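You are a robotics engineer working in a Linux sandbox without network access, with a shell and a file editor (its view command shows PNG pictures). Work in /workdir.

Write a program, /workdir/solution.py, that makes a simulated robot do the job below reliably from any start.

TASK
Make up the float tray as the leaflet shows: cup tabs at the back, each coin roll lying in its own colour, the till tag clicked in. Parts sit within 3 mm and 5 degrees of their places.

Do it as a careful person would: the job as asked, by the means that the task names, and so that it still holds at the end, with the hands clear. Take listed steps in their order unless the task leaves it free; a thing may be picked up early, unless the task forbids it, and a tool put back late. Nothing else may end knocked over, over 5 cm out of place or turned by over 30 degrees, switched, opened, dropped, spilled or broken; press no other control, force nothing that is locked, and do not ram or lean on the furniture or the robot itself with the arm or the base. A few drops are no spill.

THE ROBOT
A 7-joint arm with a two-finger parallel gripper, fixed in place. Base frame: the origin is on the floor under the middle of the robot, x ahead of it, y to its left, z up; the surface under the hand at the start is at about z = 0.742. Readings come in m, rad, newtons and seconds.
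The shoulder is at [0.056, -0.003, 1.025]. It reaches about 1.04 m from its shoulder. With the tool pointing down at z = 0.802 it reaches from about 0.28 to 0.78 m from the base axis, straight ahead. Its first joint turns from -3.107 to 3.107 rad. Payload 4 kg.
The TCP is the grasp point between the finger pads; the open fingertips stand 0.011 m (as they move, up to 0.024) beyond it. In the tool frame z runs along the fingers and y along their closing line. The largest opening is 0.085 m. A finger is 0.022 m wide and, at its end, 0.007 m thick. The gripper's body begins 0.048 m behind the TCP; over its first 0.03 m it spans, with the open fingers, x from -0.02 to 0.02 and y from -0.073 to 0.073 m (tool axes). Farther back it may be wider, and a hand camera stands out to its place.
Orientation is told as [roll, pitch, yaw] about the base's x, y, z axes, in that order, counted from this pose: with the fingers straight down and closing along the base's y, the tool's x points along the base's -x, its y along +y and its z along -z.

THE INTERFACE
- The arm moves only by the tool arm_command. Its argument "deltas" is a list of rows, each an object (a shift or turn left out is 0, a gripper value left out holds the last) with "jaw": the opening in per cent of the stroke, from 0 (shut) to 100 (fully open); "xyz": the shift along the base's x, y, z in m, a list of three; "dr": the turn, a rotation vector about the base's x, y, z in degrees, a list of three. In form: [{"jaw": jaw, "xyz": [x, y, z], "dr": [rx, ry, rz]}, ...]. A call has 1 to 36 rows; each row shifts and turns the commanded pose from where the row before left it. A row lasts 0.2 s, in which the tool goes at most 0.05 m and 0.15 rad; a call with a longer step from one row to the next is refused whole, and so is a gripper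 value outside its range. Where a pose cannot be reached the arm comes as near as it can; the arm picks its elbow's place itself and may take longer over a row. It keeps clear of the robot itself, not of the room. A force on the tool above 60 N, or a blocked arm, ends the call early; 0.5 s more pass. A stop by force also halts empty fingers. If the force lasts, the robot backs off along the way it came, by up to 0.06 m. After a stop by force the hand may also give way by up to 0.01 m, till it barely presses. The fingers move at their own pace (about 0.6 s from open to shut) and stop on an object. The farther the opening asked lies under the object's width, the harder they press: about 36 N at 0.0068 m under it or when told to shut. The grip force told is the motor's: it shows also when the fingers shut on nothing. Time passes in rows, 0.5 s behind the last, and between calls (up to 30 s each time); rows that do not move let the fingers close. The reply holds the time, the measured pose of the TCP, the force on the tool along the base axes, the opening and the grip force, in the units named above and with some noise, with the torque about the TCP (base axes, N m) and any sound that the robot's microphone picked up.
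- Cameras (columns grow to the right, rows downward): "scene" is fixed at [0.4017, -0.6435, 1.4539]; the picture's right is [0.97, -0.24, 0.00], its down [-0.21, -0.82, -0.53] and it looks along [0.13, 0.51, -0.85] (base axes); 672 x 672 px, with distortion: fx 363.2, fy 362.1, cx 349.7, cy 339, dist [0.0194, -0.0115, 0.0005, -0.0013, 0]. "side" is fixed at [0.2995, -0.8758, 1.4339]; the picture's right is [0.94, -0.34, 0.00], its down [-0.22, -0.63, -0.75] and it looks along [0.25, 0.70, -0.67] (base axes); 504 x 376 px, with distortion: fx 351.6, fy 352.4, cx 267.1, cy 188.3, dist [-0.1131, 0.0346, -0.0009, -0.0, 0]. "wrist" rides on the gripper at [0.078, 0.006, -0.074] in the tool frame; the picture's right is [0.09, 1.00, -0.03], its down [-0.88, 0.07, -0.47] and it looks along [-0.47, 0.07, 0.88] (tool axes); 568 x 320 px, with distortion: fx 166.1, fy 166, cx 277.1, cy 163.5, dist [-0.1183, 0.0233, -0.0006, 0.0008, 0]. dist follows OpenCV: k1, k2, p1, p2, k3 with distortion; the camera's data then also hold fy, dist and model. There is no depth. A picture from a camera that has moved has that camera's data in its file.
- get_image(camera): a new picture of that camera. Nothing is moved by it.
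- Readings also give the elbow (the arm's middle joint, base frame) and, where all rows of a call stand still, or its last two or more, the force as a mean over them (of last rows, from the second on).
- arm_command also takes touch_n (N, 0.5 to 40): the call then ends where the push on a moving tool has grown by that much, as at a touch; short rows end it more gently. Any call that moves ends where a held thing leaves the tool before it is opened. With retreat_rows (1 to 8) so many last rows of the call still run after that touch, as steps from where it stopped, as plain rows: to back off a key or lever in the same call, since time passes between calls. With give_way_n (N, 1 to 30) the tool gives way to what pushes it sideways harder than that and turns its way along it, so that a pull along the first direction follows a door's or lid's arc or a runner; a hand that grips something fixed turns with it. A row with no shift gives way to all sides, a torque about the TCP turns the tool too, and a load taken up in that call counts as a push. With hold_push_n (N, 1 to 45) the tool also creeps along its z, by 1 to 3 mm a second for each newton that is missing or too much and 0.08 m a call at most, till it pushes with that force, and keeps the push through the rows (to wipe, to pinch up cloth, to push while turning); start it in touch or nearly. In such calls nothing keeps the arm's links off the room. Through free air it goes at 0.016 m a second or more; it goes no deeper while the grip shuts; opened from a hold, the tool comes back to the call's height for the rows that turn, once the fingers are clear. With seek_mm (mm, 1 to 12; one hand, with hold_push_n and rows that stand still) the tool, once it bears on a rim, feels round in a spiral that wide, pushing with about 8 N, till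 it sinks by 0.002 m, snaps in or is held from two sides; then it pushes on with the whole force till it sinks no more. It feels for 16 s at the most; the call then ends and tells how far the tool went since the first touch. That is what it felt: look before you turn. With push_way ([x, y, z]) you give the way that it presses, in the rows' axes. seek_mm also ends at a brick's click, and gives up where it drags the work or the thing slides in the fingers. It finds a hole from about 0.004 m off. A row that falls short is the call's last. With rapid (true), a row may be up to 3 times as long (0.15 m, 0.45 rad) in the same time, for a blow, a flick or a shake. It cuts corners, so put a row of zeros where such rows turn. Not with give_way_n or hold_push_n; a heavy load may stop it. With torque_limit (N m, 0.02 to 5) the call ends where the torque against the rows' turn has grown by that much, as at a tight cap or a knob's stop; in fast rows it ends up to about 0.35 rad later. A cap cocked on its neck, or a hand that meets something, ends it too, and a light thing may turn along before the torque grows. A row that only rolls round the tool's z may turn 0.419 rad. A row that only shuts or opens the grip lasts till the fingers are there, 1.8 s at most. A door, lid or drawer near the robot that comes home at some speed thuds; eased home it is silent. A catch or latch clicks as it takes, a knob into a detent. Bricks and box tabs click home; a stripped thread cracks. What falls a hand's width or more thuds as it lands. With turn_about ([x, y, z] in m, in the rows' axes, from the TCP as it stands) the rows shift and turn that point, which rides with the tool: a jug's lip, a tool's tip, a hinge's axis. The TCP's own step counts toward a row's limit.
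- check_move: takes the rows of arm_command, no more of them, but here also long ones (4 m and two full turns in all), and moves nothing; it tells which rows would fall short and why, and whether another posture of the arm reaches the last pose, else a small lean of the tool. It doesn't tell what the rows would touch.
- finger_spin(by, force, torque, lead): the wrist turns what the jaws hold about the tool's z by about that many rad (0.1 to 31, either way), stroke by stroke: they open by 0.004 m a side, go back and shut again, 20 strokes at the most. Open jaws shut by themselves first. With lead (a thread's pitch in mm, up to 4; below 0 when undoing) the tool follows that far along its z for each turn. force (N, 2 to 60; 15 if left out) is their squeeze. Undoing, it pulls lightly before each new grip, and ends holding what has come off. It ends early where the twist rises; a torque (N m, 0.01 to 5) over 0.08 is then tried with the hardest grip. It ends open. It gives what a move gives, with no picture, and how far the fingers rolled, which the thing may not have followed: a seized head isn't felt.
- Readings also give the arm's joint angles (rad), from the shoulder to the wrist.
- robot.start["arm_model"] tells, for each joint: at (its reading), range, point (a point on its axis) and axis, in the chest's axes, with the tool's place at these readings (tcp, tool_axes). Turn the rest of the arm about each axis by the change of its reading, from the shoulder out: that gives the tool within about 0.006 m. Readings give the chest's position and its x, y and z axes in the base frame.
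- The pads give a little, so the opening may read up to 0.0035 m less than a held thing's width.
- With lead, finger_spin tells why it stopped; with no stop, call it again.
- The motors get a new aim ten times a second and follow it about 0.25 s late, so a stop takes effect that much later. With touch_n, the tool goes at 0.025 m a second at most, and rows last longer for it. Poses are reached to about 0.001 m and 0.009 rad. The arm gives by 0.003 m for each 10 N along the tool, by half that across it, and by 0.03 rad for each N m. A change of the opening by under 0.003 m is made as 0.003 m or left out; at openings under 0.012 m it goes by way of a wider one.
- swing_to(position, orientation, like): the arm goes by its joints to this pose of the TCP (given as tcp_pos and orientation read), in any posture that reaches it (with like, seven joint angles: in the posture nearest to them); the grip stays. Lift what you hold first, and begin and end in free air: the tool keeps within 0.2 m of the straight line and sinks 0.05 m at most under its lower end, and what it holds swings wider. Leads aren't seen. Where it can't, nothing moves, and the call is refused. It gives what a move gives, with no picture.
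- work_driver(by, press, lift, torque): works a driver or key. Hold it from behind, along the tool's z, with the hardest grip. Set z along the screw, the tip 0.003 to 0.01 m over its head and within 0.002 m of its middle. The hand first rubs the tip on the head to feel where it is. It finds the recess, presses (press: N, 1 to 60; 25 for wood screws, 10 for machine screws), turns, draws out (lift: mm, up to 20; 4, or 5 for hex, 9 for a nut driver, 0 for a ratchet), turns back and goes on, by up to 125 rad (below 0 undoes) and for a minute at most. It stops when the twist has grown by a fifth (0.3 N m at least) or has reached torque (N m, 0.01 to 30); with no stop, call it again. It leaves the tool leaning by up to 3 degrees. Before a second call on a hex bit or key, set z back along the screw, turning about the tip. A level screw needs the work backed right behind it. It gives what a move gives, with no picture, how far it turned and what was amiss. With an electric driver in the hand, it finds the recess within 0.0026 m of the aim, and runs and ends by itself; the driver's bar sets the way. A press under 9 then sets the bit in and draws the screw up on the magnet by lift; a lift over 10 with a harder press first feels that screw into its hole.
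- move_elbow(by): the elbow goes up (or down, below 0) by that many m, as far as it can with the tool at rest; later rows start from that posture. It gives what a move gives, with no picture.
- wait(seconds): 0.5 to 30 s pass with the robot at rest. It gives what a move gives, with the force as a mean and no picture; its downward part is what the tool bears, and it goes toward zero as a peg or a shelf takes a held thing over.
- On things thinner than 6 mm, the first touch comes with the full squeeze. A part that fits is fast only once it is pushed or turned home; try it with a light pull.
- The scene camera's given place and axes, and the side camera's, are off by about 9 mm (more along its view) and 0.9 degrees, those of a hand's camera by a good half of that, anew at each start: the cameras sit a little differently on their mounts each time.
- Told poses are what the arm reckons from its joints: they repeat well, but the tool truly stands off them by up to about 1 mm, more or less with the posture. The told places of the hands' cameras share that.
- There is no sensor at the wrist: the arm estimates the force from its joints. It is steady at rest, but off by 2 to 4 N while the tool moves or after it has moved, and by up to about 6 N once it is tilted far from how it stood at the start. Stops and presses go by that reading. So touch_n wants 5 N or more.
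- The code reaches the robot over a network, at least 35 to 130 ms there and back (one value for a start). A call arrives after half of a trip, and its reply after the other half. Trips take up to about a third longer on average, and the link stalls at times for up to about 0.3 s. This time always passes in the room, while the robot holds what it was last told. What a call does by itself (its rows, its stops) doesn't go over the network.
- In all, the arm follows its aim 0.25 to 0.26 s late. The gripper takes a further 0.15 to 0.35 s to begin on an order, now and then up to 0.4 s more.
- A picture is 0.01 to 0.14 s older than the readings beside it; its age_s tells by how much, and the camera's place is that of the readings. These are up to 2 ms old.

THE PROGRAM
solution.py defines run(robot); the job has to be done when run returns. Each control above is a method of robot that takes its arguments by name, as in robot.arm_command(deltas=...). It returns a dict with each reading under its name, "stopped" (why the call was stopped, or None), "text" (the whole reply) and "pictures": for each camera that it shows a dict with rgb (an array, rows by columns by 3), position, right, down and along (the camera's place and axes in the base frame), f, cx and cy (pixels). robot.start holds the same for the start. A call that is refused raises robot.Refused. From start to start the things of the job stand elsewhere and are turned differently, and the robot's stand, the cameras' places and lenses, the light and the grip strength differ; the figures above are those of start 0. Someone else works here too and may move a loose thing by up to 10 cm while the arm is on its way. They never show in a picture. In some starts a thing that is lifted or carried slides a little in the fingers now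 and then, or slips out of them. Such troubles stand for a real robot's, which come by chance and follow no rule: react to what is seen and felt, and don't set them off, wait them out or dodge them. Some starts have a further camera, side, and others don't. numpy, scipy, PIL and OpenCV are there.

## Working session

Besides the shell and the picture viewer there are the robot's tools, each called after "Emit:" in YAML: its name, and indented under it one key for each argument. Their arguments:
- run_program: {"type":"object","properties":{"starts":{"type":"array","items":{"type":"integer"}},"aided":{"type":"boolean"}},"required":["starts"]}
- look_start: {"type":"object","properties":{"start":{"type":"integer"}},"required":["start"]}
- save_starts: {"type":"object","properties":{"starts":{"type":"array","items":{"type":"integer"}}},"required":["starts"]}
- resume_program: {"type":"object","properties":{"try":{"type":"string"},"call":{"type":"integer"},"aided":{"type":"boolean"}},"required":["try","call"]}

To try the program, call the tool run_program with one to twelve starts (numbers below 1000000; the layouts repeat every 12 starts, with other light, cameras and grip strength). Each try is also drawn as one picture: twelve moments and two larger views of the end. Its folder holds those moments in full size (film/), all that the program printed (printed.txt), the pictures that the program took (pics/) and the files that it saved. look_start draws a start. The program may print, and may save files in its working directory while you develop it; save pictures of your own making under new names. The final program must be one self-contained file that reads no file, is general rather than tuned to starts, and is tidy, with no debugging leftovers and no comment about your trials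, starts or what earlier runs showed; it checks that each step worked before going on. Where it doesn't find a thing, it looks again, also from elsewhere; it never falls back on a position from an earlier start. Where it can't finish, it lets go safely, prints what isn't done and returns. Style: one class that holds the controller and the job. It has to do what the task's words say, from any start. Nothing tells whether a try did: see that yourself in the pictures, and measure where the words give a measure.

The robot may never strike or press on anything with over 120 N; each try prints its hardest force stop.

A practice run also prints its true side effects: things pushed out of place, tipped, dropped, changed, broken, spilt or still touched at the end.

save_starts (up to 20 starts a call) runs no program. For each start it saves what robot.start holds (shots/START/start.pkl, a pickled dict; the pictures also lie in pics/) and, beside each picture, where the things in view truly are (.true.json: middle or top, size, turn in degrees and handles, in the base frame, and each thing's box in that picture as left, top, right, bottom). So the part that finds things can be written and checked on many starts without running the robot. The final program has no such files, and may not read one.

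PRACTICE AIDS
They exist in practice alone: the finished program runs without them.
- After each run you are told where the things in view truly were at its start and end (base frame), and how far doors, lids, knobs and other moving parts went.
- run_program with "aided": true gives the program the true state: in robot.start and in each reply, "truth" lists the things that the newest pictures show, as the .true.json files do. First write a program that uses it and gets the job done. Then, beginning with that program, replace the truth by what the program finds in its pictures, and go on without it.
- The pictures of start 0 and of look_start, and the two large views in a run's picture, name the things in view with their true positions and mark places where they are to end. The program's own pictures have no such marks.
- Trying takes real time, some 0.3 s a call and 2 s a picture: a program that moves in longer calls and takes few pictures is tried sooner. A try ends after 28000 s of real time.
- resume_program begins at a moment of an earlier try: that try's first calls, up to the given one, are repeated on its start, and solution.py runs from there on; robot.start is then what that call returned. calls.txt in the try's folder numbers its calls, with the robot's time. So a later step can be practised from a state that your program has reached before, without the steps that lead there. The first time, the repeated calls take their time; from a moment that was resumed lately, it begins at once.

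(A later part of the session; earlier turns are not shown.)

```bash
cd /workdir && sed -n 520,860p main.py
```

```text
        """A picture from the hand, with its colours balanced on the table top."""
        picture = self.robot.get_image(camera="wrist")["pictures"]["wrist"]
        told = camera_pose(picture)
        view = Record(lens=self.lens, told=told, camera=told @ self.mount_error,
                      tool=told @ inverse(self.told_mount), clear=self.lens.sharp & ~self.hand_mask())
        rgb = picture["rgb"].astype(np.float32) + 0.5
        spots = np.stack([from_above(view, layer, self.table, (0.28, 0.74, -0.6, 0.5), 0.006).ravel()
                          for layer in (*cv2.split(rgb), np.ones(rgb.shape[:2]))], 1)
        spots = spots[spots[:, 3] > 0.999, :3]
        if self.table_colour is None:
            self.table_colour = np.median(spots[spots[:, 1] >= np.percentile(spots[:, 1], 40)], 0)
        ratio = spots / self.table_colour
        spots = spots[(np.ptp(ratio, axis=1) < 0.14 * ratio[:, 1]) & (ratio[:, 1] > 0.7)]
        colour = np.median(spots, 0) if len(spots) > 150 else self.table_colour
        view.rgb = (rgb / colour * TABLE_TINT).astype(np.float32)
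        view.hue, view.sat, view.val = cv2.split(cv2.cvtColor(view.rgb, cv2.COLOR_RGB2HSV))
        soft = cv2.GaussianBlur(view.rgb, (0, 0), 0.7)
        view.tint = (soft[..., ::2] - soft[..., 1:2]) / soft.mean(2, keepdims=True)
        return view

    def look_down(self, x, y, height, yaw=0.0, lean=0.3):
        """Looks from this height over a spot, the camera standing out from the hand towards yaw."""
        for lean in np.arange(lean, 0.9, 0.05):
            pose = turn(z=yaw + np.pi) @ turn(y=lean) @ DOWN
            pose = shift(*([x, y, self.table + height] - (pose @ self.told_mount @ self.mount_error)[:3, 3])) @ pose
            pose = at_height(pose, max(pose[2, 3], self.table + 0.118))
            if within_reach(pose):
                break
        self.travel(pose, opening=None if self.carrying else 0.085)
        return self.look()

    def sight(self, view, solids, contrast, pose, ground=None, pivot=np.eye(4), hidden=np.False_):
        """Solids to be fitted in a view; the fit moves them about the pivot, which is given in their own frame."""
        before, after = inverse(view.camera) @ pose @ pivot, inverse(pivot) @ zoom(self.unit)
        return Record(view=view, solids=solids, contrast=contrast, ground=ground, hidden=hidden,
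                      place=lambda x: before @ nudge(x) @ after)

    def silhouette(self, view, solids, pose):
        mask = np.zeros(view.val.shape, np.uint8)
        for solid in solids:
            pixels = outline(view.lens, [solid], inverse(view.camera) @ pose @ zoom(self.unit))[1]
            cv2.fillPoly(mask, [np.round(np.clip(pixels, -3000, 3000)).astype(np.int32)], 1)
        return mask > 0

    def scan(self, view, layers, area, cell, angles):
        """Matches layers of (image, nominal height, nominal patches) in the view as seen from above."""
        charts = [(from_above(view, image, self.table + height * self.unit, area, cell),
                   [(*np.multiply(patch[:4], self.unit), patch[4]) for patch in patches])
                  for image, height, patches in layers]
        score, pose = match(charts, area, cell, angles)
        return score, at_height(pose, self.table)

    # ------------------------------------------------------------ the tray

    def spot_tray(self, view):
        """The tray's pose and scale from one wide view, or None."""
        _, rough = self.scan(view, [(~bare(view), 32, island(167, 303, 14, 20)), (coloured(view, "black"), 32, island(167, 303, 14, 20))],
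                             WORK_AREA, 0.005, np.radians(np.arange(-90, 90, 3)))
        fits = []
        for pose in (rough, rough @ turn(z=np.pi)):
            sight = Record(view=view, solids=TRAY, contrast=-view.val ** 2, ground=bare(view),
                           place=lambda x, pose=pose: inverse(view.camera) @ pose @ nudge(x) @ zoom(self.unit * (1 + x[6])))
            x, share, _ = align([sight], [0.02, 0.02, 1e-4, 1e-4, 1e-4, 0.1, 0.1], [9, 6, 4, 2, 2])
            fits.append((share, pose @ nudge(x), self.unit * (1 + x[6])))
        share, pose, unit = max(fits, key=lambda fit: fit[0])
        return (pose, unit) if share > 0.4 else None

    def calibrate(self):
        """Measures the tray, the kit's scale, the table's height and the camera's true seat from several sides."""
        found = next(filter(None, (self.spot_tray(self.look_down(*spot, lean=0.35)) for spot in SURVEY)), None)
        if found is None:
            return False
        self.tray, self.unit = found
        views = []
        for x, y, height, yaw, lean in [(0, 0, 0.30, 0, 0.45), (0, 0.10, 0.27, 1.5, 0.1), (0.03, 0.10, 0.21, 1.0, 0.2),
                                        (0.11, 0.04, 0.22, 0, -0.1), (0.03, -0.01, 0.21, -1.0, 0.2),
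                                        (0, -0.05, 0.27, -1.6, 0.1)]:
            x, y, _ = apply(self.tray, [x, y, 0])
            views.append(self.look_down(x, y, height, np.sin(heading(self.tray)) + yaw, lean))
        sights = []
        for view in views:
            def place(x, view=view):
                return inverse(view.told @ nudge(x[7:])) @ self.tray @ nudge(x) @ zoom(self.unit * (1 + x[6]))
            sights.append(Record(view=view, solids=TRAY, contrast=-view.val ** 2, ground=bare(view), place=place))
        spread = [0.02, 0.02, 0.02, 1e-5, 1e-5, 0.05, 0.08] + [0.005] * 3 + [0.01] * 3
        rough, _, _ = align(sights, spread, [14, 10, 6, 4, 3])
        for sight in sights:
            sight.place = lambda x, place=sight.place: place(x + rough)
        sights += [Record(view=sight.view, solids=LABELS, contrast=np.minimum(sight.view.val, 0.75) ** 2,
                          ground=coloured(sight.view, "black"), place=sight.place) for sight in sights]
        x, share, _ = align(sights, spread, [2, 2, 2])
        if share < 0.4:
            return False
        x += rough
        self.tray, self.unit, self.mount_error = self.tray @ nudge(x), self.unit * (1 + x[6]), nudge(x[7:])
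        self.table, self.hand_masks = self.tray[2, 3], {}
        return True

    def tray_shift(self, view):
        """How far this view shows the tray from where it was last seen, or None if it is not near there."""
        hidden = np.False_
        for part in self.parts:
            if part.done or part is self.carrying:
                pose = self.goal_of(part) if part.done else view.tool @ part.held
                hidden = hidden | grow(self.silhouette(view, part.solids, pose), 1)
        sight = self.sight(view, TRAY, -view.val ** 2, self.tray, (view.val > 0.36) & (view.sat < 0.25), hidden=hidden)
        x, share, hits = align([sight], [0.001, 0.001, 1e-4, 1e-5, 1e-5, 0.008], [5, 3, 2])
        return x if share > 0.3 and hits > 12 else None

    def follow_tray(self, view):
        """Corrects the tray's pose by a view from above; tells whether it is still about where it was."""
        x = self.tray_shift(view)
        if x is not None:
            trust = 1.0 if np.hypot(*x[:2]) + 0.1 * abs(x[5]) > 0.002 else 0.3
            self.tray = at_height(self.tray @ nudge(trust * x), self.table)
        return x is not None

    def refind_tray(self):
        if self.follow_tray(self.look_down(*self.tray[:2, 3], 0.33, heading(self.tray))):
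            return True
        for spot in [(*self.tray[:2, 3], 0.38)] + SURVEY:
            found = self.spot_tray(self.look_down(*spot))
            if found:
                self.tray = found[0]
                if self.follow_tray(self.look_down(*self.tray[:2, 3], 0.33, heading(self.tray))):
                    return True
        return False

    def goal_of(self, part):
        return self.tray @ shift(*np.multiply(part.goal, self.unit))

    # ------------------------------------------------------------ finding parts

    def pattern(self, part, view):
        """What the part looks like from above as it comes, as layers for scan."""
        length, width, height = part.size
        top, wood = part.seat + height, coloured(view, "wood")
        if part.kind == "divider":
            flanks = [(-45, 45, 4, 14, 0.25), (-45, 45, -14, -4, 0.25), (47, 60, -14, 14, -0.3), (-60, -47, -14, 14, -0.3)]
            ridge = cv2.morphologyEx(view.rgb[..., 2], cv2.MORPH_TOPHAT, np.ones((15, 15), np.uint8)) > 0.18
            ridge &= self.silhouette(view, [slab(260, 36, height, height + 1)], part.pose)
            line = [(-42, 42, -1.5, 1.5, 1.0), (-42, 42, 4, 8, -0.5), (-42, 42, -8, -4, -0.5)]
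            return [(wood, 26, flanks), (ridge, top, line)]
        mask = coloured(view, part.colour or "wood")
        for other in self.parts:
            if other is not part and other.pose is not None:
                mask &= ~self.silhouette(view, [slab(*(other.size[:2] + 6), 0, other.size[2])], other.pose)
        if part.kind == "tag":
            holder = [(7, 22, -30, 30, 0.5), (-22, -7, -30, 30, 0.5)]
            beside = [(*patch[:4], -0.5) for patch in island(44, 60, 8, 14)[1:]]
            return [(mask, 22, holder), (wood, 22, beside), (wood, top, [(-4, 4, -18, 18, -0.3)])]
        if part.kind == "bundle":
            ends = [(16, length / 2, -7, 7, 0.5), (-length / 2, -16, -7, 7, 0.5), (-12, 12, -7, 7, -0.4)]
            return [(mask, top, ends + island(length, width, 2, 8)[1:])]
        if part.kind == "cup":
            return [(mask & (view.sat > 0.35), 30, island(length, width, 3, 10))]
        return [(mask, top - height / 2, island(length, width, 2, 8))]

    def spot(self, part):
        """The likeliest pose of the part on which two views of the overview agree, as they do not on the leaflet."""
        best = (0.2, None)
        for view in self.overview:
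            score, pose = self.scan(view, self.pattern(part, view), WORK_AREA, 0.003, np.radians(np.arange(-90, 90, 6)))
            pose = pose @ shift(z=part.seat * self.unit)
            areas = [self.silhouette(each, part.solids, pose) & each.clear for each in self.overview]
            shares = [resembles(each, part.looks)[area].mean() for each, area in zip(self.overview, areas) if area.sum() > 30]
            score *= min(1.0, 0.2 + 1.5 * sorted(shares)[-2]) if len(shares) > 1 else 0.7
            if score > best[0]:
                best = (score, self.refine(part, [view], pose, (3, 2))[0] if part.kind == "bundle" else pose)
        self.debug = best[0]
        return best[1]

    def slot_dividers(self):
        """Expects the dividers that are still in the rack in the slots between the bundles."""
        bundles = [part.pose for part in self.parts if part.kind == "bundle" and not part.loose and part.pose is not None]
        if not bundles:
            return
        middle = np.median([pose[:3, 3] for pose in bundles], 0)
        slots = []
        for pose in sorted((pose @ shift(y=k * 35 * self.unit) for pose in bundles for k in (1, -1)),
                           key=lambda pose: abs(apply(inverse(pose), middle)[1])):
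            if all(abs((inverse(other) @ pose)[1, 3]) > 0.02 for other in slots + bundles):
                slots.append(pose @ shift(x=apply(inverse(pose), middle)[0]))
        slots = sorted(slots[:len(SLOTS)], key=lambda pose: distance(pose, self.tray))
        for part, pose in zip(self.parts, slots):
            if not part.loose:
                part.pose = pose

    def take_stock(self):
        """Notes from the overview where the parts are that have not been handled."""
        waiting = [part for part in self.parts if not part.loose]
        for part in waiting:
            part.pose = None
        for part in sorted(waiting, key=lambda part: part.kind != "cup"):
            if part.kind != "divider":
                part.pose = self.spot(part)
        self.slot_dividers()
        for part in waiting:
            part.home = part.pose if part.home is None else part.home

    def survey(self):
        self.overview = [self.look_down(x, y, height, lean=0.35) for x, y, height in SURVEY]
        self.take_stock()

    def part_sight(self, part, view, pose, pivot=np.eye(4)):
        if part.kind == "roll" and np.linalg.norm((pose - self.goal_of(part))[:3, 3]) < 0.035:
            pale = view.rgb.min(2)
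            crest = self.silhouette(view, [slab(30, 8, part.thick - 1, part.thick)], pose)
            return self.sight(view, part.solids, np.minimum(pale / np.percentile(pale[crest], 30), 1), pose, pivot=pivot)
        if part.colour:
            return self.sight(view, part.solids, purity(view, part.colour), pose, pivot=pivot)
        x, _, z = (inverse(pose) @ view.camera)[:3, 3]
        if part.kind == "tag" and abs(x) > 0.2 * z:
            label = box(4, 4.01, -16.5, 16.5, 19, 45) * [np.sign(x), 1, 1]
            return self.sight(view, [label], -np.sqrt(view.rgb[..., 0]), pose, pivot=pivot)
        top = [slab(*part.size[:2], part.size[2] - 0.5, part.size[2])]
        return self.sight(view, top, view.rgb[..., 2], pose, ~bare(view), pivot, ~grow(~bare(view), 6))

    def between_bands(self, part, view, pose):
        """A roll's pose, moved along its axis to where its two white bands show."""
        slides = np.arange(-14, 14.1, 0.2)
        spots = np.array([[[slide + end * 0.38 * part.size[0] + beside, y, part.thick - 0.3]
                           for end in (-1, 1) for beside in (-3, 0, 3) for y in (-3, 0, 3)] for slide in slides])
        pixels = project(view.lens, apply(inverse(view.camera) @ pose @ zoom(self.unit), spots))
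        ridges = sample(view.rgb.min(2), pixels, cv2.INTER_CUBIC).reshape(-1, 2, 3, 3).sum(3) @ [-1, 2, -1]
        return pose @ shift(x=slides[np.sqrt(np.maximum(ridges, 0)).sum(1).argmax()] * self.unit)

    def refine(self, part, views, pose, reaches=(6, 4, 2, 2)):
        """Fits an upright part to the views: its pose and the share of its outline that was found."""
        spread = [0.001 if part.kind == "divider" else 0.006, 0.006, 0.0005, 1e-5, 1e-5, 0.1]
        x, share, hits = align([self.part_sight(part, view, pose) for view in views], spread, reaches)
        return pose @ nudge(x), share if hits > 9 else 0.0

    def inspect(self, part, hint):
        """Looks closely at a likely place; returns the part's pose and the views of it, or None."""
        for _ in range(3):
            yaw = (heading(hint) - bearing(hint) + np.pi / 2) % np.pi - np.pi / 2 + bearing(hint)
            view = self.look_down(*hint[:2, 3], 0.20, yaw)
            score, pose = self.scan(view, self.pattern(part, view, part.rests[0]), around(hint, 0.16 if part.kind == "bundle" else 0.10 if part.kind == "cup" else 0.07), 0.0015,
                                    np.radians(np.arange(-90, 90, 2 if part.kind == "divider" else 4)))
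            self.debug = score
            if score < (0.7 if part.kind == "divider" else 0.3):
                return None
            off, hint = inverse(pose) @ hint, pose
            if abs(off[1, 3]) < (0.006 if part.size[0] > 100 else 0.015) and abs(off[0, 3]) < 0.015:
                break
        ways = [pose] if part.kind != "cup" else [pose, pose @ turn(z=np.pi)]
        pose, share = max((self.refine(part, [view], way @ shift(z=part.rests[0] * self.unit)) for way in ways),
                          key=lambda fit: fit[1])
        if share < 0.35:
            return None
        return (pose, [view]) if part.two_way else self.find_tab(part, pose, view)

    def find_tab(self, part, pose, first):
        """Looks along a cup, so that a tab at its far end stands out beyond its body."""
        ways = sorted([pose, pose @ turn(z=np.pi)], key=lambda way: -np.cos(heading(way) - bearing(way)))
        for way, other, lean in ((*ways, 0.55), (*ways[::-1], 0.0)):
            view = self.look_down(*apply(way, [-0.05, 0, 0])[:2], 0.20, heading(ways[0]), lean)
            mask = coloured(view, part.colour)
            body = grow(self.silhouette(view, part.solids[:1], way), 1)
            tab = self.silhouette(view, part.solids[1:], way)
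            beyond = self.silhouette(view, [part.solids[1] + [0, 0, 14]], way) & ~grow(tab, 1)
            shares = [(mask & area & ~body).sum() / max(1, (area & ~body).sum()) for area in (tab, beyond)]
            self.debug = shares
            if (tab & ~body & view.clear).any() and (shares[0] < 0.35 or shares[0] - shares[1] > 0.4):
                pose, share = self.refine(part, [first, view], other if shares[0] < 0.35 else way)
                return (pose, [first, view]) if share > 0.45 else None
        return None

    def best_guess(self, part):
        angles = np.radians(np.arange(-90, 90, 6))
        return sorted((self.scan(view, self.pattern(part, view, part.rests[0]), WORK_AREA, 0.003, angles)
                       for view in self.overview), key=lambda found: -found[0])

    def hints(self, part):
        """Likely places of the part in the overview; dividers stand between the bundles."""
        if part.kind != "divider":
            return [pose for score, pose in self.best_guess(part) if score > 0.2]
        bundles = [self.best_guess(each)[0][1] for each in self.parts if each.kind == "bundle"]
        middle = np.median([pose[:3, 3] for pose in bundles], 0)
        beside = [pose @ shift(y=k * 35 * self.unit) for pose in bundles for k in (1, -1)]
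        places = []
        for pose in sorted(beside, key=lambda pose: np.linalg.norm(pose[:3, 3] - middle)):
            if all(abs((inverse(other) @ pose)[1, 3]) > 0.02 for other in places + self.emptied):
                places.append(pose)
        return places

    def find(self, part):
        for again in (False, True):
            if again:
                self.survey()
            for hint in self.hints(part):
                found = self.inspect(part, hint)
                if found:
                    return found
        return None

    # ------------------------------------------------------------ finding a part that lies in any way

    def blocks(self, pose, solids, looks=("table",)):
        """The boxes round these solids, each as its middle pose and its half sizes."""
        return [Record(pose=pose @ shift(*(solid.min(0) + solid.max(0)) / 2 * self.unit),
                       half=np.ptp(solid, axis=0) / 2 * self.unit, looks=looks) for solid in solids]

    def surroundings(self, part):
        """All that is known to stand on the table but this part."""
        things = self.blocks(self.tray, TRAY_WALLS, ("black",))
        for colour, label in zip(CELLS, LABELS):
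            things += self.blocks(self.tray, [label], (colour, "white"))
        for other in self.parts:
            if other.stand is not None and other.home is not None:
                things += self.blocks(at_height(other.home, self.table), [other.stand], ("wood",))
            if other is not part and other.pose is not None:
                things += self.blocks(other.pose, other.walls, other.looks + ("white",) * (other.kind != "cup"))
        return things

    def weigh(self, part, view, things):
        """Notes in the view how far off the known things are, and which pixels speak for the part or against it."""
        rays = self.lens.rays
        view.depth = (self.table - view.camera[2, 3]) / np.minimum(rays @ view.camera[2, :3], -0.01)
        kinds = [("table",)] + list({thing.looks for thing in things})
        owner = np.zeros(view.depth.shape, int)
        for thing in things:
            corners = box(*np.outer(thing.half, [-1, 1]).ravel())
            camera = inverse(thing.pose) @ view.camera
            flat = flatten(apply(inverse(camera), corners))
            window = np.nonzero(cv2.inRange(rays, (*flat.min(0), 1), (*flat.max(0), 1)))
            depth = entry(camera[:3, 3], rays[window] @ camera[:3, :3].T, corners)
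            owner[window] = np.where(depth < view.depth[window], kinds.index(thing.looks), owner[window])
            view.depth[window] = np.minimum(depth, view.depth[window])
        explained = np.any([grow(owner == k, 2) & resembles(view, kinds[k]) for k in np.unique(owner)], 0)
        view.own = resembles(view, part.looks)
        view.votes = np.where(view.own, np.where(explained, 0.0, 1.0), -1.0) * view.clear

    def votes_at(self, views, points):
        """The mean vote of the views that have a free sight of each point; a point hidden from all counts against."""
        total, count = -0.15, 0.5
        for view in views:
            seen = apply(inverse(view.camera), points)
            pixels = project(self.lens, seen)
            free = (seen[..., 2] < sample(view.depth, pixels, cv2.INTER_NEAREST) + 0.003) * sample(view.clear, pixels)
```

```bash
cd /workdir && sed -n 860,1160p main.py; cat dev.py; cat mk.sh
```

```text
            free = (seen[..., 2] < sample(view.depth, pixels, cv2.INTER_NEAREST) + 0.003) * sample(view.clear, pixels)
            total, count = total + free * sample(np.minimum(view.votes, 1.6 * view.votes), pixels), count + free
        return total / count

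    def propose(self, part, views, middle):
        """Poses that put the part where the votes are for it, climbed to from many random beginnings."""
        random, cell = np.random.default_rng(0), 0.003
        origin = np.array([middle[0] - 0.2, middle[1] - 0.2, self.table - 1.5 * cell])
        votes = self.votes_at(views, origin + cell * np.moveaxis(np.indices((134, 134, 46), np.float32), 0, -1))
        weight = ndimage.uniform_filter(np.maximum(votes, 0), 5).clip(0).ravel().astype(float) ** 0.7 + 1e-12
        centre = np.array([0, 0, part.size[2] / 2]) * self.unit
        inner = np.concatenate([random.dirichlet(np.full(len(solid), 1 / len(solid)), count) @ solid
                                for solid, count in zip(part.solids, (100, 25))]) * self.unit - centre
        outer = inner[:60] / abs(inner[:60] / (part.size / 2 * self.unit + 0.008)).max(1, keepdims=True)
        points = np.concatenate([inner, outer])

        def merit(places, turns):
            spots = (points @ turns.as_matrix().transpose(0, 2, 1) + places[:, None] - origin) / cell
            values = ndimage.map_coordinates(votes, np.moveaxis(spots, -1, 0), order=1, cval=-1.5)
            return values[:, :len(inner)].mean(1) - np.maximum(values[:, len(inner):], 0).mean(1)

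        count = 2400
        places = origin + cell * np.stack(np.unravel_index(random.choice(votes.size, count, p=weight / weight.sum()), votes.shape), 1)
        angles = random.uniform(-np.pi, np.pi, (count, 3))
        angles[::2, :2] = np.round(angles[::2, :2] / (np.pi / 2)) * np.pi / 2
        turns = Rotation.from_euler("xyz", angles)
        merits = merit(places, turns)
        for lap, stride in enumerate(np.geomspace(0.012, 0.001, 160)):
            if lap % 40 == 20:
                keep = np.argsort(-merits)[:int(0.45 * len(merits))]
                places, turns, merits = places[keep], turns[keep], merits[keep]
            steps = stride * random.normal(size=(len(merits), 6)) * (random.random((len(merits), 6)) < 0.4)
            tried = places + turns.apply(steps[:, :3]), turns * Rotation.from_rotvec(30 * steps[:, 3:])
            gained = merit(*tried)
            better = gained > merits
            places[better], merits[better] = tried[0][better], gained[better]
            turns = Rotation.from_quat(np.where(better[:, None], tried[1].as_quat(), turns.as_quat()))
        poses = []
        for k in np.argsort(-merits):
            pose = nudge([*places[k], *turns[k].as_rotvec()])
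            if all(distance(pose, other) > 0.015 or abs(np.diag(inverse(other) @ pose)).min() < 0.95 for other in poses):
                poses.append(pose)
        flips = [np.eye(4)] + [turn(*axis) for axis in np.pi * np.eye(3)] * (part.kind == "cup")
        return [pose @ flip @ shift(*-centre) for pose in poses[:12 // len(flips) + 1] for flip in flips]

    def agreement(self, part, views, pose):
        """How well the pose covers the votes for the part, and nothing else."""
        inside = area = beside = rim = 0
        for view in views:
            camera = zoom(1 / self.unit) @ inverse(pose) @ view.camera
            shape = self.silhouette(view, part.solids, pose) & view.clear
            depth = entry(camera[:3, 3], self.lens.rays[shape] @ camera[:3, :3].T, part.corners)
            halo = grow(shape, 4) & ~grow(shape, 1)
            inside, area = inside + view.votes[shape][depth < view.depth[shape] + 0.003].sum(), area + shape.sum()
            beside, rim = beside + (view.votes[halo] > 0).sum(), rim + halo.sum()
        return inside / max(area, 1) - beside / max(rim, 1)

    def polish(self, part, views, pose):
        """Fits the part's outline to the views, free in all ways."""
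        pivot = shift(z=part.size[2] / 2 * self.unit)
        sights = [self.sight(view, part.solids, cv2.GaussianBlur(np.float32(view.own), (0, 0), 0.8), pose, pivot=pivot)
                  for view in views]
        x, _, _ = align(sights, [0.003] * 3 + [0.08] * 3, [5, 3, 2])
        return pose @ pivot @ nudge(x) @ inverse(pivot)

    def right_way_up(self, part, views, pose):
        """Of the poses with the same outline, the one that suits the print, or else the most upright one."""
        pivot = shift(z=part.size[2] / 2 * self.unit)
        spins = {"roll": [np.arctan2(-pose[2, 1], pose[2, 2])], "cup": [0]}.get(part.kind, [0, np.pi])
        ways = [pose @ pivot @ turn(x=spin) @ inverse(pivot) for spin in spins]

        def printed(way):
            total = 0
            for view in views:
                x, y, _ = np.sign((inverse(way) @ view.camera)[:3, 3])
                patch = box(4 * x, 4.1 * x, -16, 16, 29, 45) if part.kind == "tag" else box(18 * y, 60 * y, 7 * y, 7.1 * y, 5, 60)
                total += (self.silhouette(view, [patch], way) & coloured(view, part.colour or "label")).sum()
            return total

        return max(ways, key=printed if part.kind in ("bundle", "tag") else lambda way: way[2, 2])

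    def recognise(self, part, views, middle):
        things = self.surroundings(part)
        for view in views:
            self.weigh(part, view, things)
        expected = [pose for pose in (part.pose, part.home, self.goal_of(part))
                    if pose is not None and distance(pose, shift(*middle)) < 0.15]
        poses = [self.polish(part, views, pose) for pose in expected + self.propose(part, views, middle)]
        scores = [self.agreement(part, views, pose) for pose in poses]
        self.debug = np.round(scores, 2).tolist()
        return self.right_way_up(part, views, poses[np.argmax(scores)]) if max(scores) > 0.08 else None

    # ------------------------------------------------------------ handling parts

    def grasp_of(self, part, pose, side, lean=0.0):
        """The tool's pose on the part; it may lean in the plane of the pads."""
        tips = pose @ shift(*np.multiply(part.pinch, self.unit)) @ shift(z=0.006 * abs(lean) * (part.kind != "roll"))
        return tips @ turn(z=np.pi / 2 * (part.across + side + 1)) @ turn(y=lean) @ shift(z=FINGERTIP) @ DOWN

    def choose_grip(self, part, pose):
        """The tool's pose in the part's frame that suits both the pick and the tray."""
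        goal = self.goal_of(part)
        ends = [pose] if part.two_way else [pose, goal]
        side = min((1, -1), key=lambda k: max(wrist_twist(self.grasp_of(part, end, k)) for end in ends))
        for lean in np.arange(0, 0.6, 0.02):
            for grasp in (self.grasp_of(part, pose, side, k * lean) for k in (1, -1)):
                if within_reach(shift(z=0.035) @ grasp):
                    return inverse(pose) @ grasp
        return None

    def holds(self, part):
        width, thick = self.reply["gripper_width"], part.thick * self.unit
        return thick - 0.004 < width < thick + 0.003 and width > 0.0008

    def pick(self, part, pose, views):
        """Takes the part and notes its pose in the tool's frame; tells whether it is held."""
        grip = self.choose_grip(part, pose)
        if grip is None:
            return False
        rise = (part.size[2] - part.pinch[2]) * self.unit + 0.012
        in_tray = np.linalg.norm((pose - self.goal_of(part))[:3, 3]) < 0.02
        opening = max(0.013, part.thick * self.unit + (0.005 if in_tray else 0.009 if part.kind == "roll" else 0.013))
        if not self.travel(shift(z=rise) @ pose @ grip, opening=opening):
            return False
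        view = self.look()
        if self.refine(part, [view], pose, (3, 2))[1] < 0.3:
            return False
        pose = self.refine(part, views + [view], pose, (3, 2))[0]
        self.settle(shift(z=rise - 0.006) @ pose @ grip)
        self.go(pose @ grip, step=0.003, touch_n=7)
        if (self.tool - pose @ grip)[2, 3] < 0.003:
            self.jaws(0)
            if self.holds(part):
                held = inverse(self.tool) @ pose
                slip = inverse(grip) @ inverse(held)
                part.held = shift(y=slip[1, 3]) @ turn(*rotvec(slip) * [1, 0, 1]) @ held
                part.done, self.carrying = False, part
                return True
            self.jaws(opening)
        self.go(shift(z=rise) @ self.aim, step=0.01)
        return False

    def measure_divider(self, part):
        """Finds the far end of the held divider against the dark tray."""
        part.held = part.held @ turn(z=np.pi * (part.held[0, 0] < 0))
        over = self.aim
        along = np.arange(20, 150, 0.25)
        for back in (0.055, 0.10, 0.015):
            self.go(over @ shift(x=-back))
            view = self.look()
            to_camera = inverse(view.camera) @ view.tool @ part.held @ zoom(self.unit)
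            lines = np.array([[[x, y, part.size[2]] for x in along] for y in (-0.7, 0, 0.7, -8, 8)])
            light = sample(np.where(self.lens.sharp, view.val, 1), project(self.lens, apply(to_camera, lines)))
            edge, flanks = light[:3].mean(0), light[3:].min(0)
            ends = np.flatnonzero((edge < (np.percentile(edge, 85) + np.percentile(flanks, 20)) / 2))
            if len(ends) and ends[0] > 16 and flanks[ends[0] - 16] < 0.55:
                part.held = part.held @ shift(x=(along[ends[0]] - part.size[0] / 2) * self.unit)
                break
        self.debug = part.held
        return view

    def check_hold(self, part, view):
        """Corrects the part's pose in the hand by this view."""
        pivot = inverse(part.held) @ shift(z=FINGERTIP - 0.006)
        sight = self.part_sight(part, view, view.tool @ part.held, pivot)
        spread = [0.003, 0.0005, 0.002, 0.004, 0.04, 0.004] if part.colour else [0.0005, 0.0005, 1e-4, 1e-4, 1e-3, 0.004]
        x, share, hits = align([sight], spread, [8, 5, 3, 2])
        if share > 0.4 and hits > 15:
            part.held = part.held @ pivot @ nudge(x * [1, 0, 1, 1, 1, 1]) @ inverse(pivot)

    def placing_pose(self, part):
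        goal = self.goal_of(part)
        ways = [goal, goal @ turn(z=np.pi)] if part.two_way else [goal]
        pose = min((way @ inverse(part.held) for way in ways), key=wrist_twist)
        if part.kind == "roll":
            # only the thin tips of the fingers fit between a roll and its cup
            tips = apply(pose, [[-0.011, 0, FINGERTIP], [0.011, 0, FINGERTIP]])[:, 2].min()
            pose = shift(z=self.table + CUP_RIM * self.unit - 0.004 - tips) @ pose
        return pose

    def press_home(self):
        """Presses down, harder each time, till the click is heard."""
        rest = [{"xyz": [0, 0, 0]}] * 8
        for force in (12, 25, 42):
            self.note(self.robot.arm_command(deltas=rest, hold_push_n=force, push_way=[0, 0, -1]))
            if self.clicked:
                break
        self.note(self.robot.arm_command(deltas=rest, hold_push_n=2, push_way=[0, 0, -1]))

    def lower_in(self, part, rise, aside):
        """Lowers the part by feel, taking up the arm's error on the last stretch; returns how far it fell short."""
        pose = aside @ self.placing_pose(part)
        self.settle(shift(z=rise) @ pose)
        if self.go(shift(z=0.007) @ pose, step=0.003, touch_n=7):
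            if part.kind == "roll":
                view = self.look()
                self.debug = (inverse(part.held) @ inverse(view.tool) @ self.between_bands(part, view, view.tool @ part.held))[0, 3]
                part.held = inverse(view.tool) @ self.between_bands(part, view, view.tool @ part.held)
                pose = aside @ self.placing_pose(part)
            if part.colour:
                self.aim = self.tool.copy()
            self.go(shift(z=0 if part.colour else -0.002) @ pose, step=0.002, touch_n=7)
        return (self.tool - pose)[2, 3]

    def place(self, part):
        """Carries the held part to the tray and sets it in."""
        hang = part.pinch[2] * self.unit + FINGERTIP
        lift = 0.07 if part.kind in ("cup", "roll") else 0.097
        rise = {"divider": 46, "bundle": 74, "cup": 54, "roll": 36, "tag": 24}[part.kind] * self.unit
        self.go(shift(z=0.03) @ self.aim, step=0.008)
        if self.holds(part):
            self.travel(at_height(self.placing_pose(part), self.table + hang + lift), hang + lift)
        for dx, dy in [(0, 0), (0, 0), (1.5, 0), (-1.5, 0), (0, 1.5), (0, -1.5)]:
            if not self.holds(part):
                self.carrying = None
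                self.look()
                return False
            if part.kind == "divider":
                self.go(shift(z=rise + 0.01) @ self.placing_pose(part))
            view = self.measure_divider(part) if part.kind == "divider" else self.look()
            if part.kind != "roll":
                self.check_hold(part, view)
            if self.tray_shift(view) is None:
                self.refind_tray()
                self.travel(at_height(self.placing_pose(part), self.table + hang + lift), hang + lift)
            self.clicked = False
            short = self.lower_in(part, rise, shift(*self.tray[:3, :2] @ [dx * MM, dy * MM]))
            if short < (0.012 if part.kind == "tag" else 0.006):
                break
            self.go(shift(z=rise + 0.02 - short) @ self.aim, step=0.01)
        if part.kind == "tag":
            self.press_home()
        self.jaws(max(0.013, self.reply["gripper_width"] + (0.0014 if part.kind == "roll" else 0.003)))
        self.carrying = None
        self.go(shift(z=0.03) @ self.aim, step=0.006)
        return True

    def see_seat(self, part):
        """Looks down on the part's place in the tray; returns its pose there and the view, or None."""
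        goal = self.goal_of(part)
        view = self.look_down(*apply(goal, [0.05 if part.kind == "tag" else 0.01, 0, 0])[:2], 0.2, heading(goal))
        self.follow_tray(view)
        pose, share = self.refine(part, [view], self.goal_of(part), (8, 5, 3, 2))
        if part.kind == "roll":
            pose = self.between_bands(part, view, pose)
        self.debug = (inverse(self.goal_of(part)) @ pose, share)
        return (pose, [view]) if share > 0.33 else None

    def centre_roll(self, part, pose):
        """Rolls a roll to the middle of its cup under the shut fingertips."""
        goal = self.goal_of(part)
        x, y, _ = (inverse(goal) @ pose)[:3, 3]
        top = part.thick * self.unit + FINGERTIP
        start = goal @ shift(x, 1.5 * y, top) @ turn(z=np.pi) @ DOWN
        self.travel(shift(z=0.035) @ start, opening=0)
        self.settle(shift(z=0.012) @ start)
        self.go(shift(z=-0.003) @ start, step=0.001, touch_n=5)
        self.go(shift(*goal[:3, :2] @ [-x, -2 * y]) @ self.aim, step=0.001, hold_push_n=5)
        self.aim = self.tool.copy()
        self.go(shift(z=0.012) @ self.aim, step=0.002)

    def fit(self, part):
        found = None
        for _ in range(5):
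            found = found or self.find(part)
            if found is None:
                return False
            source = found[0]
            found = self.pick(part, *found) and self.place(part) and self.see_seat(part)
            if not found:
                continue
            if part.kind == "divider":
                self.emptied.append(source)
            for _ in range(3):
                if found and np.linalg.norm((found[0] - self.goal_of(part))[:2, 3]) < 0.0018:
                    return True
                if found and part.kind == "roll":
                    self.centre_roll(part, found[0])
                    found = self.see_seat(part)
            if part.kind in ("roll", "tag", "divider"):
                return True
        return False

    def run(self):
        self.take_posture()
        if not (self.calibrate() or self.calibrate()):
            print("Not done: the float tray was not found.")
            return
        kind = None
        for part in self.parts:
            if part.kind != kind and part.kind in ("divider", "cup", "roll"):
                self.survey()
            kind = part.kind
            part.done = self.fit(part)
        missing = [part.name for part in self.parts if not part.done]
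        print("Not done: " + ", ".join(missing) if missing else "The float tray is made up.")


def run(robot):
    FloatTrayJob(robot).run()


# ======== DEV WRAPPER ========
import pickle as _pk, time as _tm, traceback as _tb
_LOG = []; _REC = []; _ST = dict(depth=0, pic=0, call=0, t=0, ov={}, views={})
def _f(a):
    if isinstance(a, np.ndarray) and a.shape == (4, 4):
        b = a @ DOWN if a[2, 2] < -0.3 else a
        e = Rotation.from_matrix(b[:3, :3]).as_euler('xyz', degrees=True)
        return '<%.1f %.1f %.1f|%.1f %.1f %.1f>' % (*a[:3, 3] * 1000, *e)
    if isinstance(a, np.ndarray): return np.array2string(a, precision=4, suppress_small=True, max_line_width=300) if a.size < 16 else 'arr'
    if isinstance(a, Record): return getattr(a, 'name', None) or ('v%s' % a.n if hasattr(a, 'n') else 'v%s' % getattr(a.view, 'n', '?') if hasattr(a, 'view') else '{' + ' '.join(k + '=' + _f(v) for k, v in vars(a).items()) + '}')
    if isinstance(a, (list, tuple)): return '[' + ' '.join(map(_f, a[:8])) + ']'
    if isinstance(a, (float, np.floating)): return '%.4g' % a
    return str(a)
def _log(s): _LOG.append('%4d %6.1f ' % (_ST['call'], _ST['t']) + ' ' * _ST['depth'] + s)
class _Robot:
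    def __init__(s, r): s._r = r; s.start = r.start; s.Refused = r.Refused; _REC.append(('start', {}, r.start))
    def __getattr__(s, name):
        def call(**kw):
            rep = getattr(s._r, name)(**kw); _ST['call'] += 1; _ST['t'] = rep.get('t', _ST['t'])
            _REC.append((name, kw, {**rep, 'pictures': {c: {k: v for k, v in p.items() if k != 'rgb'} for c, p in rep['pictures'].items()}}))
            g = {k: v for k, v in kw.items() if k != 'deltas'}
            known = ('t', 'tcp_pos', 'orientation', 'contact_force', 'wrist_torque', 'gripper_width', 'grip_force', 'joint angles', 'elbow', 'chest position', 'chest axes', "joints allow a turn about the tool's z of", 'taken')
            extra = [l for l in rep['text'].split('\n') if l.split(':')[0] not in known]
            if name != 'get_image' and (g or extra or rep['stopped'] or len(kw.get('deltas', [])) == 1):
                _log('* %s %s p=%s F=%s w=%s g=%s %s' % (name[:5], _f(list(g.values())), rep.get('tcp_pos'), rep.get('contact_force'), rep.get('gripper_width'), rep.get('grip_force'), ('!! ' + ' / '.join(extra)) if extra else ''))
            return rep
        return call
def _wrap(cls, name):
    fn = getattr(cls, name)
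    def w(self, *a, **k):
        _ST['depth'] += 1
        try: r = fn(self, *a, **k)
        finally: _ST['depth'] -= 1
        if name in ('look', 'look_fixed'):
            if r is not None: r.n = _ST['call']
            return r
        d = self.__dict__.pop('debug', None)
        _log('%s(%s) -> %s %s' % (name, ' '.join(map(_f, a)), _f(r), '' if d is None else 'DBG ' + _f(d)))
        if name in ('fit', 'calibrate', 'pick'): _ST['views'][_ST['call']] = _pk.dumps({k: v for k, v in vars(self).items() if k in ('told_mount', 'mount_error', 'table', 'table_colour', 'unit', 'tray', 'emptied')} | dict(done=[p.name for p in self.parts if p.done or (name == 'fit' and r and p is a[0])]))
        if name == 'calibrate': _log('CAL tray %s unit %.4f mount %s f %.0f' % (_f(self.tray), self.unit * 1000, _f(self.mount_error), self.lens.f[0]))
        return r
    setattr(cls, name, w)
_QUIET = '__init__ note go settle travel jaws hand_mask look_down sight silhouette scan goal_of pattern part_sight grasp_of holds placing_pose run choose_grip hints'.split()
for _n, _v in list(vars(FloatTrayJob).items()):
    if callable(_v) and _n not in _QUIET + globals().get('_MORE', []): _wrap(FloatTrayJob, _n)
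_align = align
def align(sights, spread, reaches):
    r = _align(sights, spread, reaches)
    _log('  align %s x=%s share=%.2f n=%d' % (_f(sights), np.array2string(r[0] * 1000, precision=1, suppress_small=True, max_line_width=300), r[1], r[2]))
    for s in sights:
        if hasattr(s.view, 'n'):
            _ST['ov'].setdefault(s.view.n, {})[(len(s.solids), len(s.solids[0]), round(float(np.ptp(s.solids[0][:, 0]))))] = (outline(s.view.lens, s.solids, s.place(r[0]), 5)[1], find_edges(s, s.place(r[0]), 2)[1])
    return r
def run(robot):
    rb = _Robot(robot)
    if '_STATE' in globals():
        st = rb.wait(seconds=0.5); rb.start = {**st, 'pictures': rb.get_image(camera='wrist')['pictures']}
    job = FloatTrayJob(rb); _ST['job'] = job
    if '_STATE' in globals():
        st = _pk.loads(_STATE); done = st.pop('done'); vars(job).update(st)
        for p in job.parts: p.done = p.name in done
    try: globals().get('_experiment', FloatTrayJob.run)(job)
    except Exception: _log(_tb.format_exc()); print(_tb.format_exc()[-600:])
    _log('cpu %.0f' % _tm.process_time())
    open('log.txt', 'w').write('\n'.join(_LOG) + '\n')
    _pk.dump(_ST['ov'], open('ov.pkl', 'wb')); _pk.dump(_ST['views'], open('state.pkl', 'wb'))
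    if type(robot).__name__ != 'Replay': _pk.dump(_REC, open('rec.pkl', 'wb'))
cat main.py dev.py $@ > solution.py && python3 -c "import solution"
```

```bash
cd /workdir && cat tloc.py offl.py ex2.py mo.py tab.py brief.sh mkres.py replay.py; ls runs
```

```text
import sys,time,re
from offl import *
from multiprocessing import Pool
cv2.setNumThreads(1)
def f(a):
    e=Rotation.from_matrix(a[:3,:3]).as_euler('xyz',degrees=True); return '<%.0f %.0f %.0f|%.0f %.0f %.0f>'%(*a[:3,3]*1000,*e)
def tile(j,p,v,pose,txt,R=None):
    im=cv2.resize(np.clip(v.rgb*0.8,0,1)**0.8,None,fx=2,fy=2,interpolation=cv2.INTER_CUBIC)
    px=outline(v.lens,p.solids,inverse(v.camera)@pose@zoom(j.unit),4)[1]*2+.5
    for q in px: cv2.circle(im,(int(round(q[0])),int(round(q[1]))),1,(1,1,0) if p.colour!='yellow' else (0,1,1),-1)
    c=(px.min(0)+px.max(0))/2; r=int(max(np.ptp(px,axis=0))/2+22)
    t=cv2.resize(cv2.getRectSubPix(im,(2*r,2*r),tuple(map(float,c))),(150,150),interpolation=cv2.INTER_AREA)
    cv2.putText(t,txt,(2,10),0,.35,(1,0,0),1); return t
def one(a):
    s,k=a
    j=job(f'011_{s}'); D=pickle.load(open(j.robot.d+'/drops.pkl','rb')); d=D[k]
    j.overview=[view(j,n) for n in D[0]['overview']]; j.take_stock()
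    vs=[view(j,n) for n in d['views']]
    for p in j.parts:
        if p.name in d['done']: p.pose=j.goal_of(p)
        elif p.name in [x['name'] for x in D[:k+1]]: p.pose=None
    p=j.P[d['name']]; t=time.time(); pose=j.recognise(p,vs,d['at'][:3,3]); sc=j.debug
    q=pose if pose is not None else at_height(d['at'],j.table)
    return '%d,%d %s %s ctr %s best %.2f(%d) %.0fs'%(s,k,p.name,pose is not None and f(shift(z=-j.table)@pose),np.round(apply(q,[0,0,p.size[2]/2*j.unit]),3),max(sc),np.argmax(sc),time.time()-t),[tile(j,p,vs[i],q,'%d,%d %.2f'%(s,k,max(sc))) for i in (0,3)]
if __name__=='__main__':
    L=[(s,k) for s in range(12) for k,d in enumerate(pickle.load(open(f'runs/011_start{s}/drops.pkl','rb'))) if (any(w in d['name'] for w in sys.argv[1:]) or f'{s},{k}' in sys.argv) and (s,k) not in ((0,3),(0,4))]
    R=Pool(os.cpu_count()).map(one,L,1)
    print('\n'.join(r[0] for r in R)); save(sum((r[1] for r in R),[]),min(12,2*len(R)))
# offline access to a run's views: j=job(run); v=view(j,n)
import pickle,cv2,numpy as np,importlib
import os
if os.path.exists("v/m.png"): os.remove("v/m.png")
from picmap import *
from main import *
class _Fake:
    class Refused(Exception): pass
    def get_image(s,camera):
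        rep=s.R[s.n][2]
        for c,p in rep['pictures'].items(): p['rgb']=cv2.imread(picmap(s.d)[s.n])[...,::-1].copy()
        return rep
def job(run):
    r=_Fake(); r.d=rundir(run); r.R=pickle.load(open(r.d+'/rec.pkl','rb')); r.S=pickle.load(open(r.d+'/state.pkl','rb'))
    r.start=r.R[0][2] if 'wrist' in r.R[0][2]['pictures'] and 'tcp_pos' in r.R[0][2] else {**r.R[1][2],'pictures':{'wrist':{**r.R[2][2]['pictures']['wrist'],'rgb':np.zeros((320,568,3))}}}
    j=FloatTrayJob(r); j.log=open(r.d+'/log.txt').read().split('\n'); j.P={p.name:p for p in j.parts}; return j
def view(j,n):
    r=j.robot; ks=[c for c in r.S if c<=n]
    if ks:
        st=pickle.loads(r.S[max(ks)]); done=st.pop('done'); vars(j).update(st)
        for p in j.parts: p.done=p.name in done
    r.n=n; j.reply=[x[2] for x in r.R[:n] if 'tcp_pos' in x[2]][-1]; j.tool=tool_pose(j.reply); v=j.look(); v.n=n; return v
def calls(j,pat): return [(int(l.split()[0]),l) for l in j.log if pat in l]
def save(ims,cols,sc=1):
    ims=[cv2.resize(np.clip(i if i.ndim==3 else np.dstack([i]*3),0,1).astype(np.float32),None,fx=sc,fy=sc) for i in ims]
    while len(ims)%cols: ims.append(ims[0]*0)
    cv2.imwrite('v/m.png',(np.vstack([np.hstack(ims[i:i+cols]) for i in range(0,len(ims),cols)])[...,::-1]*255).astype(np.uint8))


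_RNG = np.random.default_rng()
def _inject(job):
    rb = job.robot; plain = rb.__getattr__('arm_command'); job.slip_in = None
    def arm_command(**kw):
        rows = kw['deltas']
        if job.slip_in is not None and job.carrying is not None and 'xyz' in rows[0]:
            if job.slip_in < len(rows):
                k = job.slip_in; job.slip_in = None
                rows = [dict(r) for r in rows[:k + 3]]; rows[k]['jaw'] = min(100, (job.reply['gripper_width'] + 0.011) / 0.00085)
                _log('INJECT SLIP'); plain(deltas=rows); plain(deltas=[{'xyz': [0, 0, 0.02]}] * 2)
                r = plain(deltas=[{'jaw': 0}]); r['stopped'] = 'left the tool'; return r
            job.slip_in -= len(rows)
        return plain(**kw)
    rb.__dict__['arm_command'] = arm_command
def _ring(job, x, y):
    return [job.look_down(x + dx, y + dy, h, 0, lean) for dx, dy, h, lean in [(0, 0, .30, .3), (.01, .15, .24, .3), (-.13, 0, .22, .65), (.01, -.15, .24, .3), (.11, 0, .25, 0)]]
def _experiment(job):
    _inject(job); job.take_posture(); job.calibrate(); job.survey()
    e = [job.look_down(0.33, -0.40, 0.28, -0.8), job.look_down(0.43, -0.36, 0.24, -0.8)]
    _log('EDGE ' + _f(e))
    P = job.parts; drops = []
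    for group, n in ((P[:7], 1), (P[7:13], 1), (P[13:19], 2), (P[19:], 1)):
        if group[0].kind in ('cup', 'roll'): job.survey()
        which = _RNG.choice(len(group), n, replace=False)
        for i, part in enumerate(group):
            found = job.find(part)
            if not found: continue
            part.home = found[0]
            if i not in which:
                part.done = bool(job.pick(part, *found) and job.place(part))
                if part.kind == 'divider': job.emptied.append(found[0])
                continue
            if job.pick(part, *found):
                job.slip_in = int(_RNG.integers(5, 27)); job.place(part); job.slip_in = None
                at = job.tool @ part.held
                vs = _ring(job, *at[:2, 3])
                _log('DROP %s at %s views %s' % (part.name, _f(at), _f(vs)))
                drops.append(dict(name=part.name, at=at, views=[v.n for v in vs], done=[p.name for p in P if p.done], overview=[v.n for v in job.overview]))
            if group[0].kind == 'divider': break
    _pk.dump(drops, open('drops.pkl', 'wb'))
# mo.py cols scale run:n,n,n run:n ... ; env CROP, RAW
import sys,cv2,numpy as np,pickle,os
from picmap import *
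cols,sc=int(sys.argv[1]),float(sys.argv[2]); ims=[]
if os.path.exists('v/m.png'): os.remove('v/m.png')
for a in sys.argv[3:]:
  run,ns=a.split(':'); d=rundir(run)
  f=os.environ.get('OV',d+'/ov.pkl');O=pickle.load(open(f,'rb')) if os.path.exists(f) and not os.environ.get('RAW') else {}
  for n in ns.split(','):
    n=min(picmap(d),key=lambda k:abs(k-int(n)+.1))
    im=cv2.resize(cv2.imread(picmap(d)[n]),None,fx=sc,fy=sc,interpolation=cv2.INTER_CUBIC)
    im=(255*(im/255.)**0.8).astype(np.uint8)
    for a,b in O.get(n,{}).values():
        for p in np.clip(a,-999,999): cv2.circle(im,tuple(np.round(((p+.5)*sc-.5)*4).astype(int).tolist()),3,(0,255,255),-1,cv2.LINE_AA,2)
    if os.environ.get('CROP'):
        x0,y0,x1,y1=[int(int(k)*sc) for k in os.environ['CROP'].split(',')];im=np.ascontiguousarray(im[y0:y1,x0:x1])
    if ims and im.shape!=ims[0].shape: im=cv2.resize(im,ims[0].shape[1::-1])
    cv2.putText(im,f'{run}:{n}',(5,16),0,0.5,(0,0,255),2); ims.append(im)
while len(ims)%cols: ims.append(ims[0]*0)
cv2.imwrite('v/m.png',np.vstack([np.hstack(ims[i:i+cols]) for i in range(0,len(ims),cols)]))
# per-part table of a run
import sys,re,numpy as np
from picmap import rundir
def nums(s): return [float(x) for x in re.findall(r'-?\d+\.?\d*(?:e-?\d+)?',s)]
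for run in sys.argv[1:]:
    print('==',run); L=open(rundir(run)+'/log.txt').read().split('\n'); cur=''
    for i,l in enumerate(L):
        if ' check_hold(' in l and 'align' in L[i-1]:
            x=nums(L[i-1].split('x=')[1]); cur+=' H%s[%.1f %.1f %.1f p%.0f s%.2f]'%(l.split()[0],x[0],x[1],x[2],x[4],x[-2])
        if 'measure_divider' in l: cur+=' end%.1f'%nums(l.split('DBG')[1])[0]
        if 'tray_shift' in l and 'align' in L[i-1]:
            x=nums(L[i-1].split('x=')[1]); cur+=' T%.2f/%d'%(x[-2],x[-1])
        if 'lower_in' in l: cur+=' sh'+'/'.join('%.1f'%(x*1000) for x in nums(l.split('->')[1]))
        for k,v in (('pick\\(.*False','PICKFAIL'),('inspect.*-> None','?'),('centre_roll','NUDGE'),('refind','REFIND'),('place\\(.*False','LOST'),('survey','SURVEY'),('out of reach','REACH')):
            if re.search(k,l): cur+=' '+v+l.split()[0]
        if 'heard' in l: cur+=' '+l.split('heard:')[1][:12]
        if ' see_seat(' in l and 'DBG' in l:
            x=nums(l.split('DBG')[1]); cur+=' S%s[%.1f %.1f y%.1f s%.2f]'%(l.split()[0],x[0],x[1],x[5],x[6])
        if ' fit(' in l: print(l.split('fit(')[1].split(')')[0].replace(' ','')[:9].ljust(9),cur.replace('0.','.')); cur=''
#!/bin/sh
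# brief.sh rundir [pattern]: condensed log
grep -E "${2:-arm_c.*stopped|sound|seated|pick\(.*None|follow_tray.*False|-> None|-> False|Trace|Error}" $1/log.txt | grep -vE "survey\(\)|take_posture" | sed -e 's/!! mean force: [^]]*\]//' -e 's/the force on the tool changed.*got/TOUCH/' -e 's/  */ /g' -e 's/|-\?0.0 -\?0.0 /|/g' | cut -c1-${W:-170}
import sys,pickle
from picmap import *
S=pickle.load(open(rundir(sys.argv[1])+'/state.pkl','rb')); k=max(c for c in S if c<=int(sys.argv[2])); print('state of call',k)
open('res.py','w').write('_STATE = %r\n'%S[k])
# replay.py run : feeds recorded replies to the current solution.py (writes rp/log.txt, rp/ov.pkl)
import sys,pickle,glob,cv2,os
from picmap import *
class Replay:
    class Refused(Exception): pass
    def __init__(s,run): s.d=rundir(run); s.R=pickle.load(open(s.d+'/rec.pkl','rb')); s.start=s.R[0][2]; s.i=0
    def __getattr__(s,name):
        def call(**kw):
            s.i+=1; n,k,rep=s.R[s.i]
            assert n==name,('diverged',s.i,n,name)
            for c,p in rep['pictures'].items(): p['rgb']=cv2.imread(picmap(s.d)[s.i])[...,::-1].copy()
            return rep
        return call
if __name__=='__main__':
    import solution
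    r=Replay(sys.argv[1]); os.makedirs('rp',exist_ok=True); os.chdir('rp'); solution.run(r)
002_start7
003_start0
004_start5
006_start24
006_start3
006_start53
007_start5
008_start0
008_start3
008_start5
008_start8
009_start8
010_start1
010_start2
010_start4
010_start6
010_start7
010_start9
011_start0
011_start1
011_start10
011_start11
011_start2
011_start3
011_start4
011_start5
011_start6
011_start7
011_start8
011_start9
```

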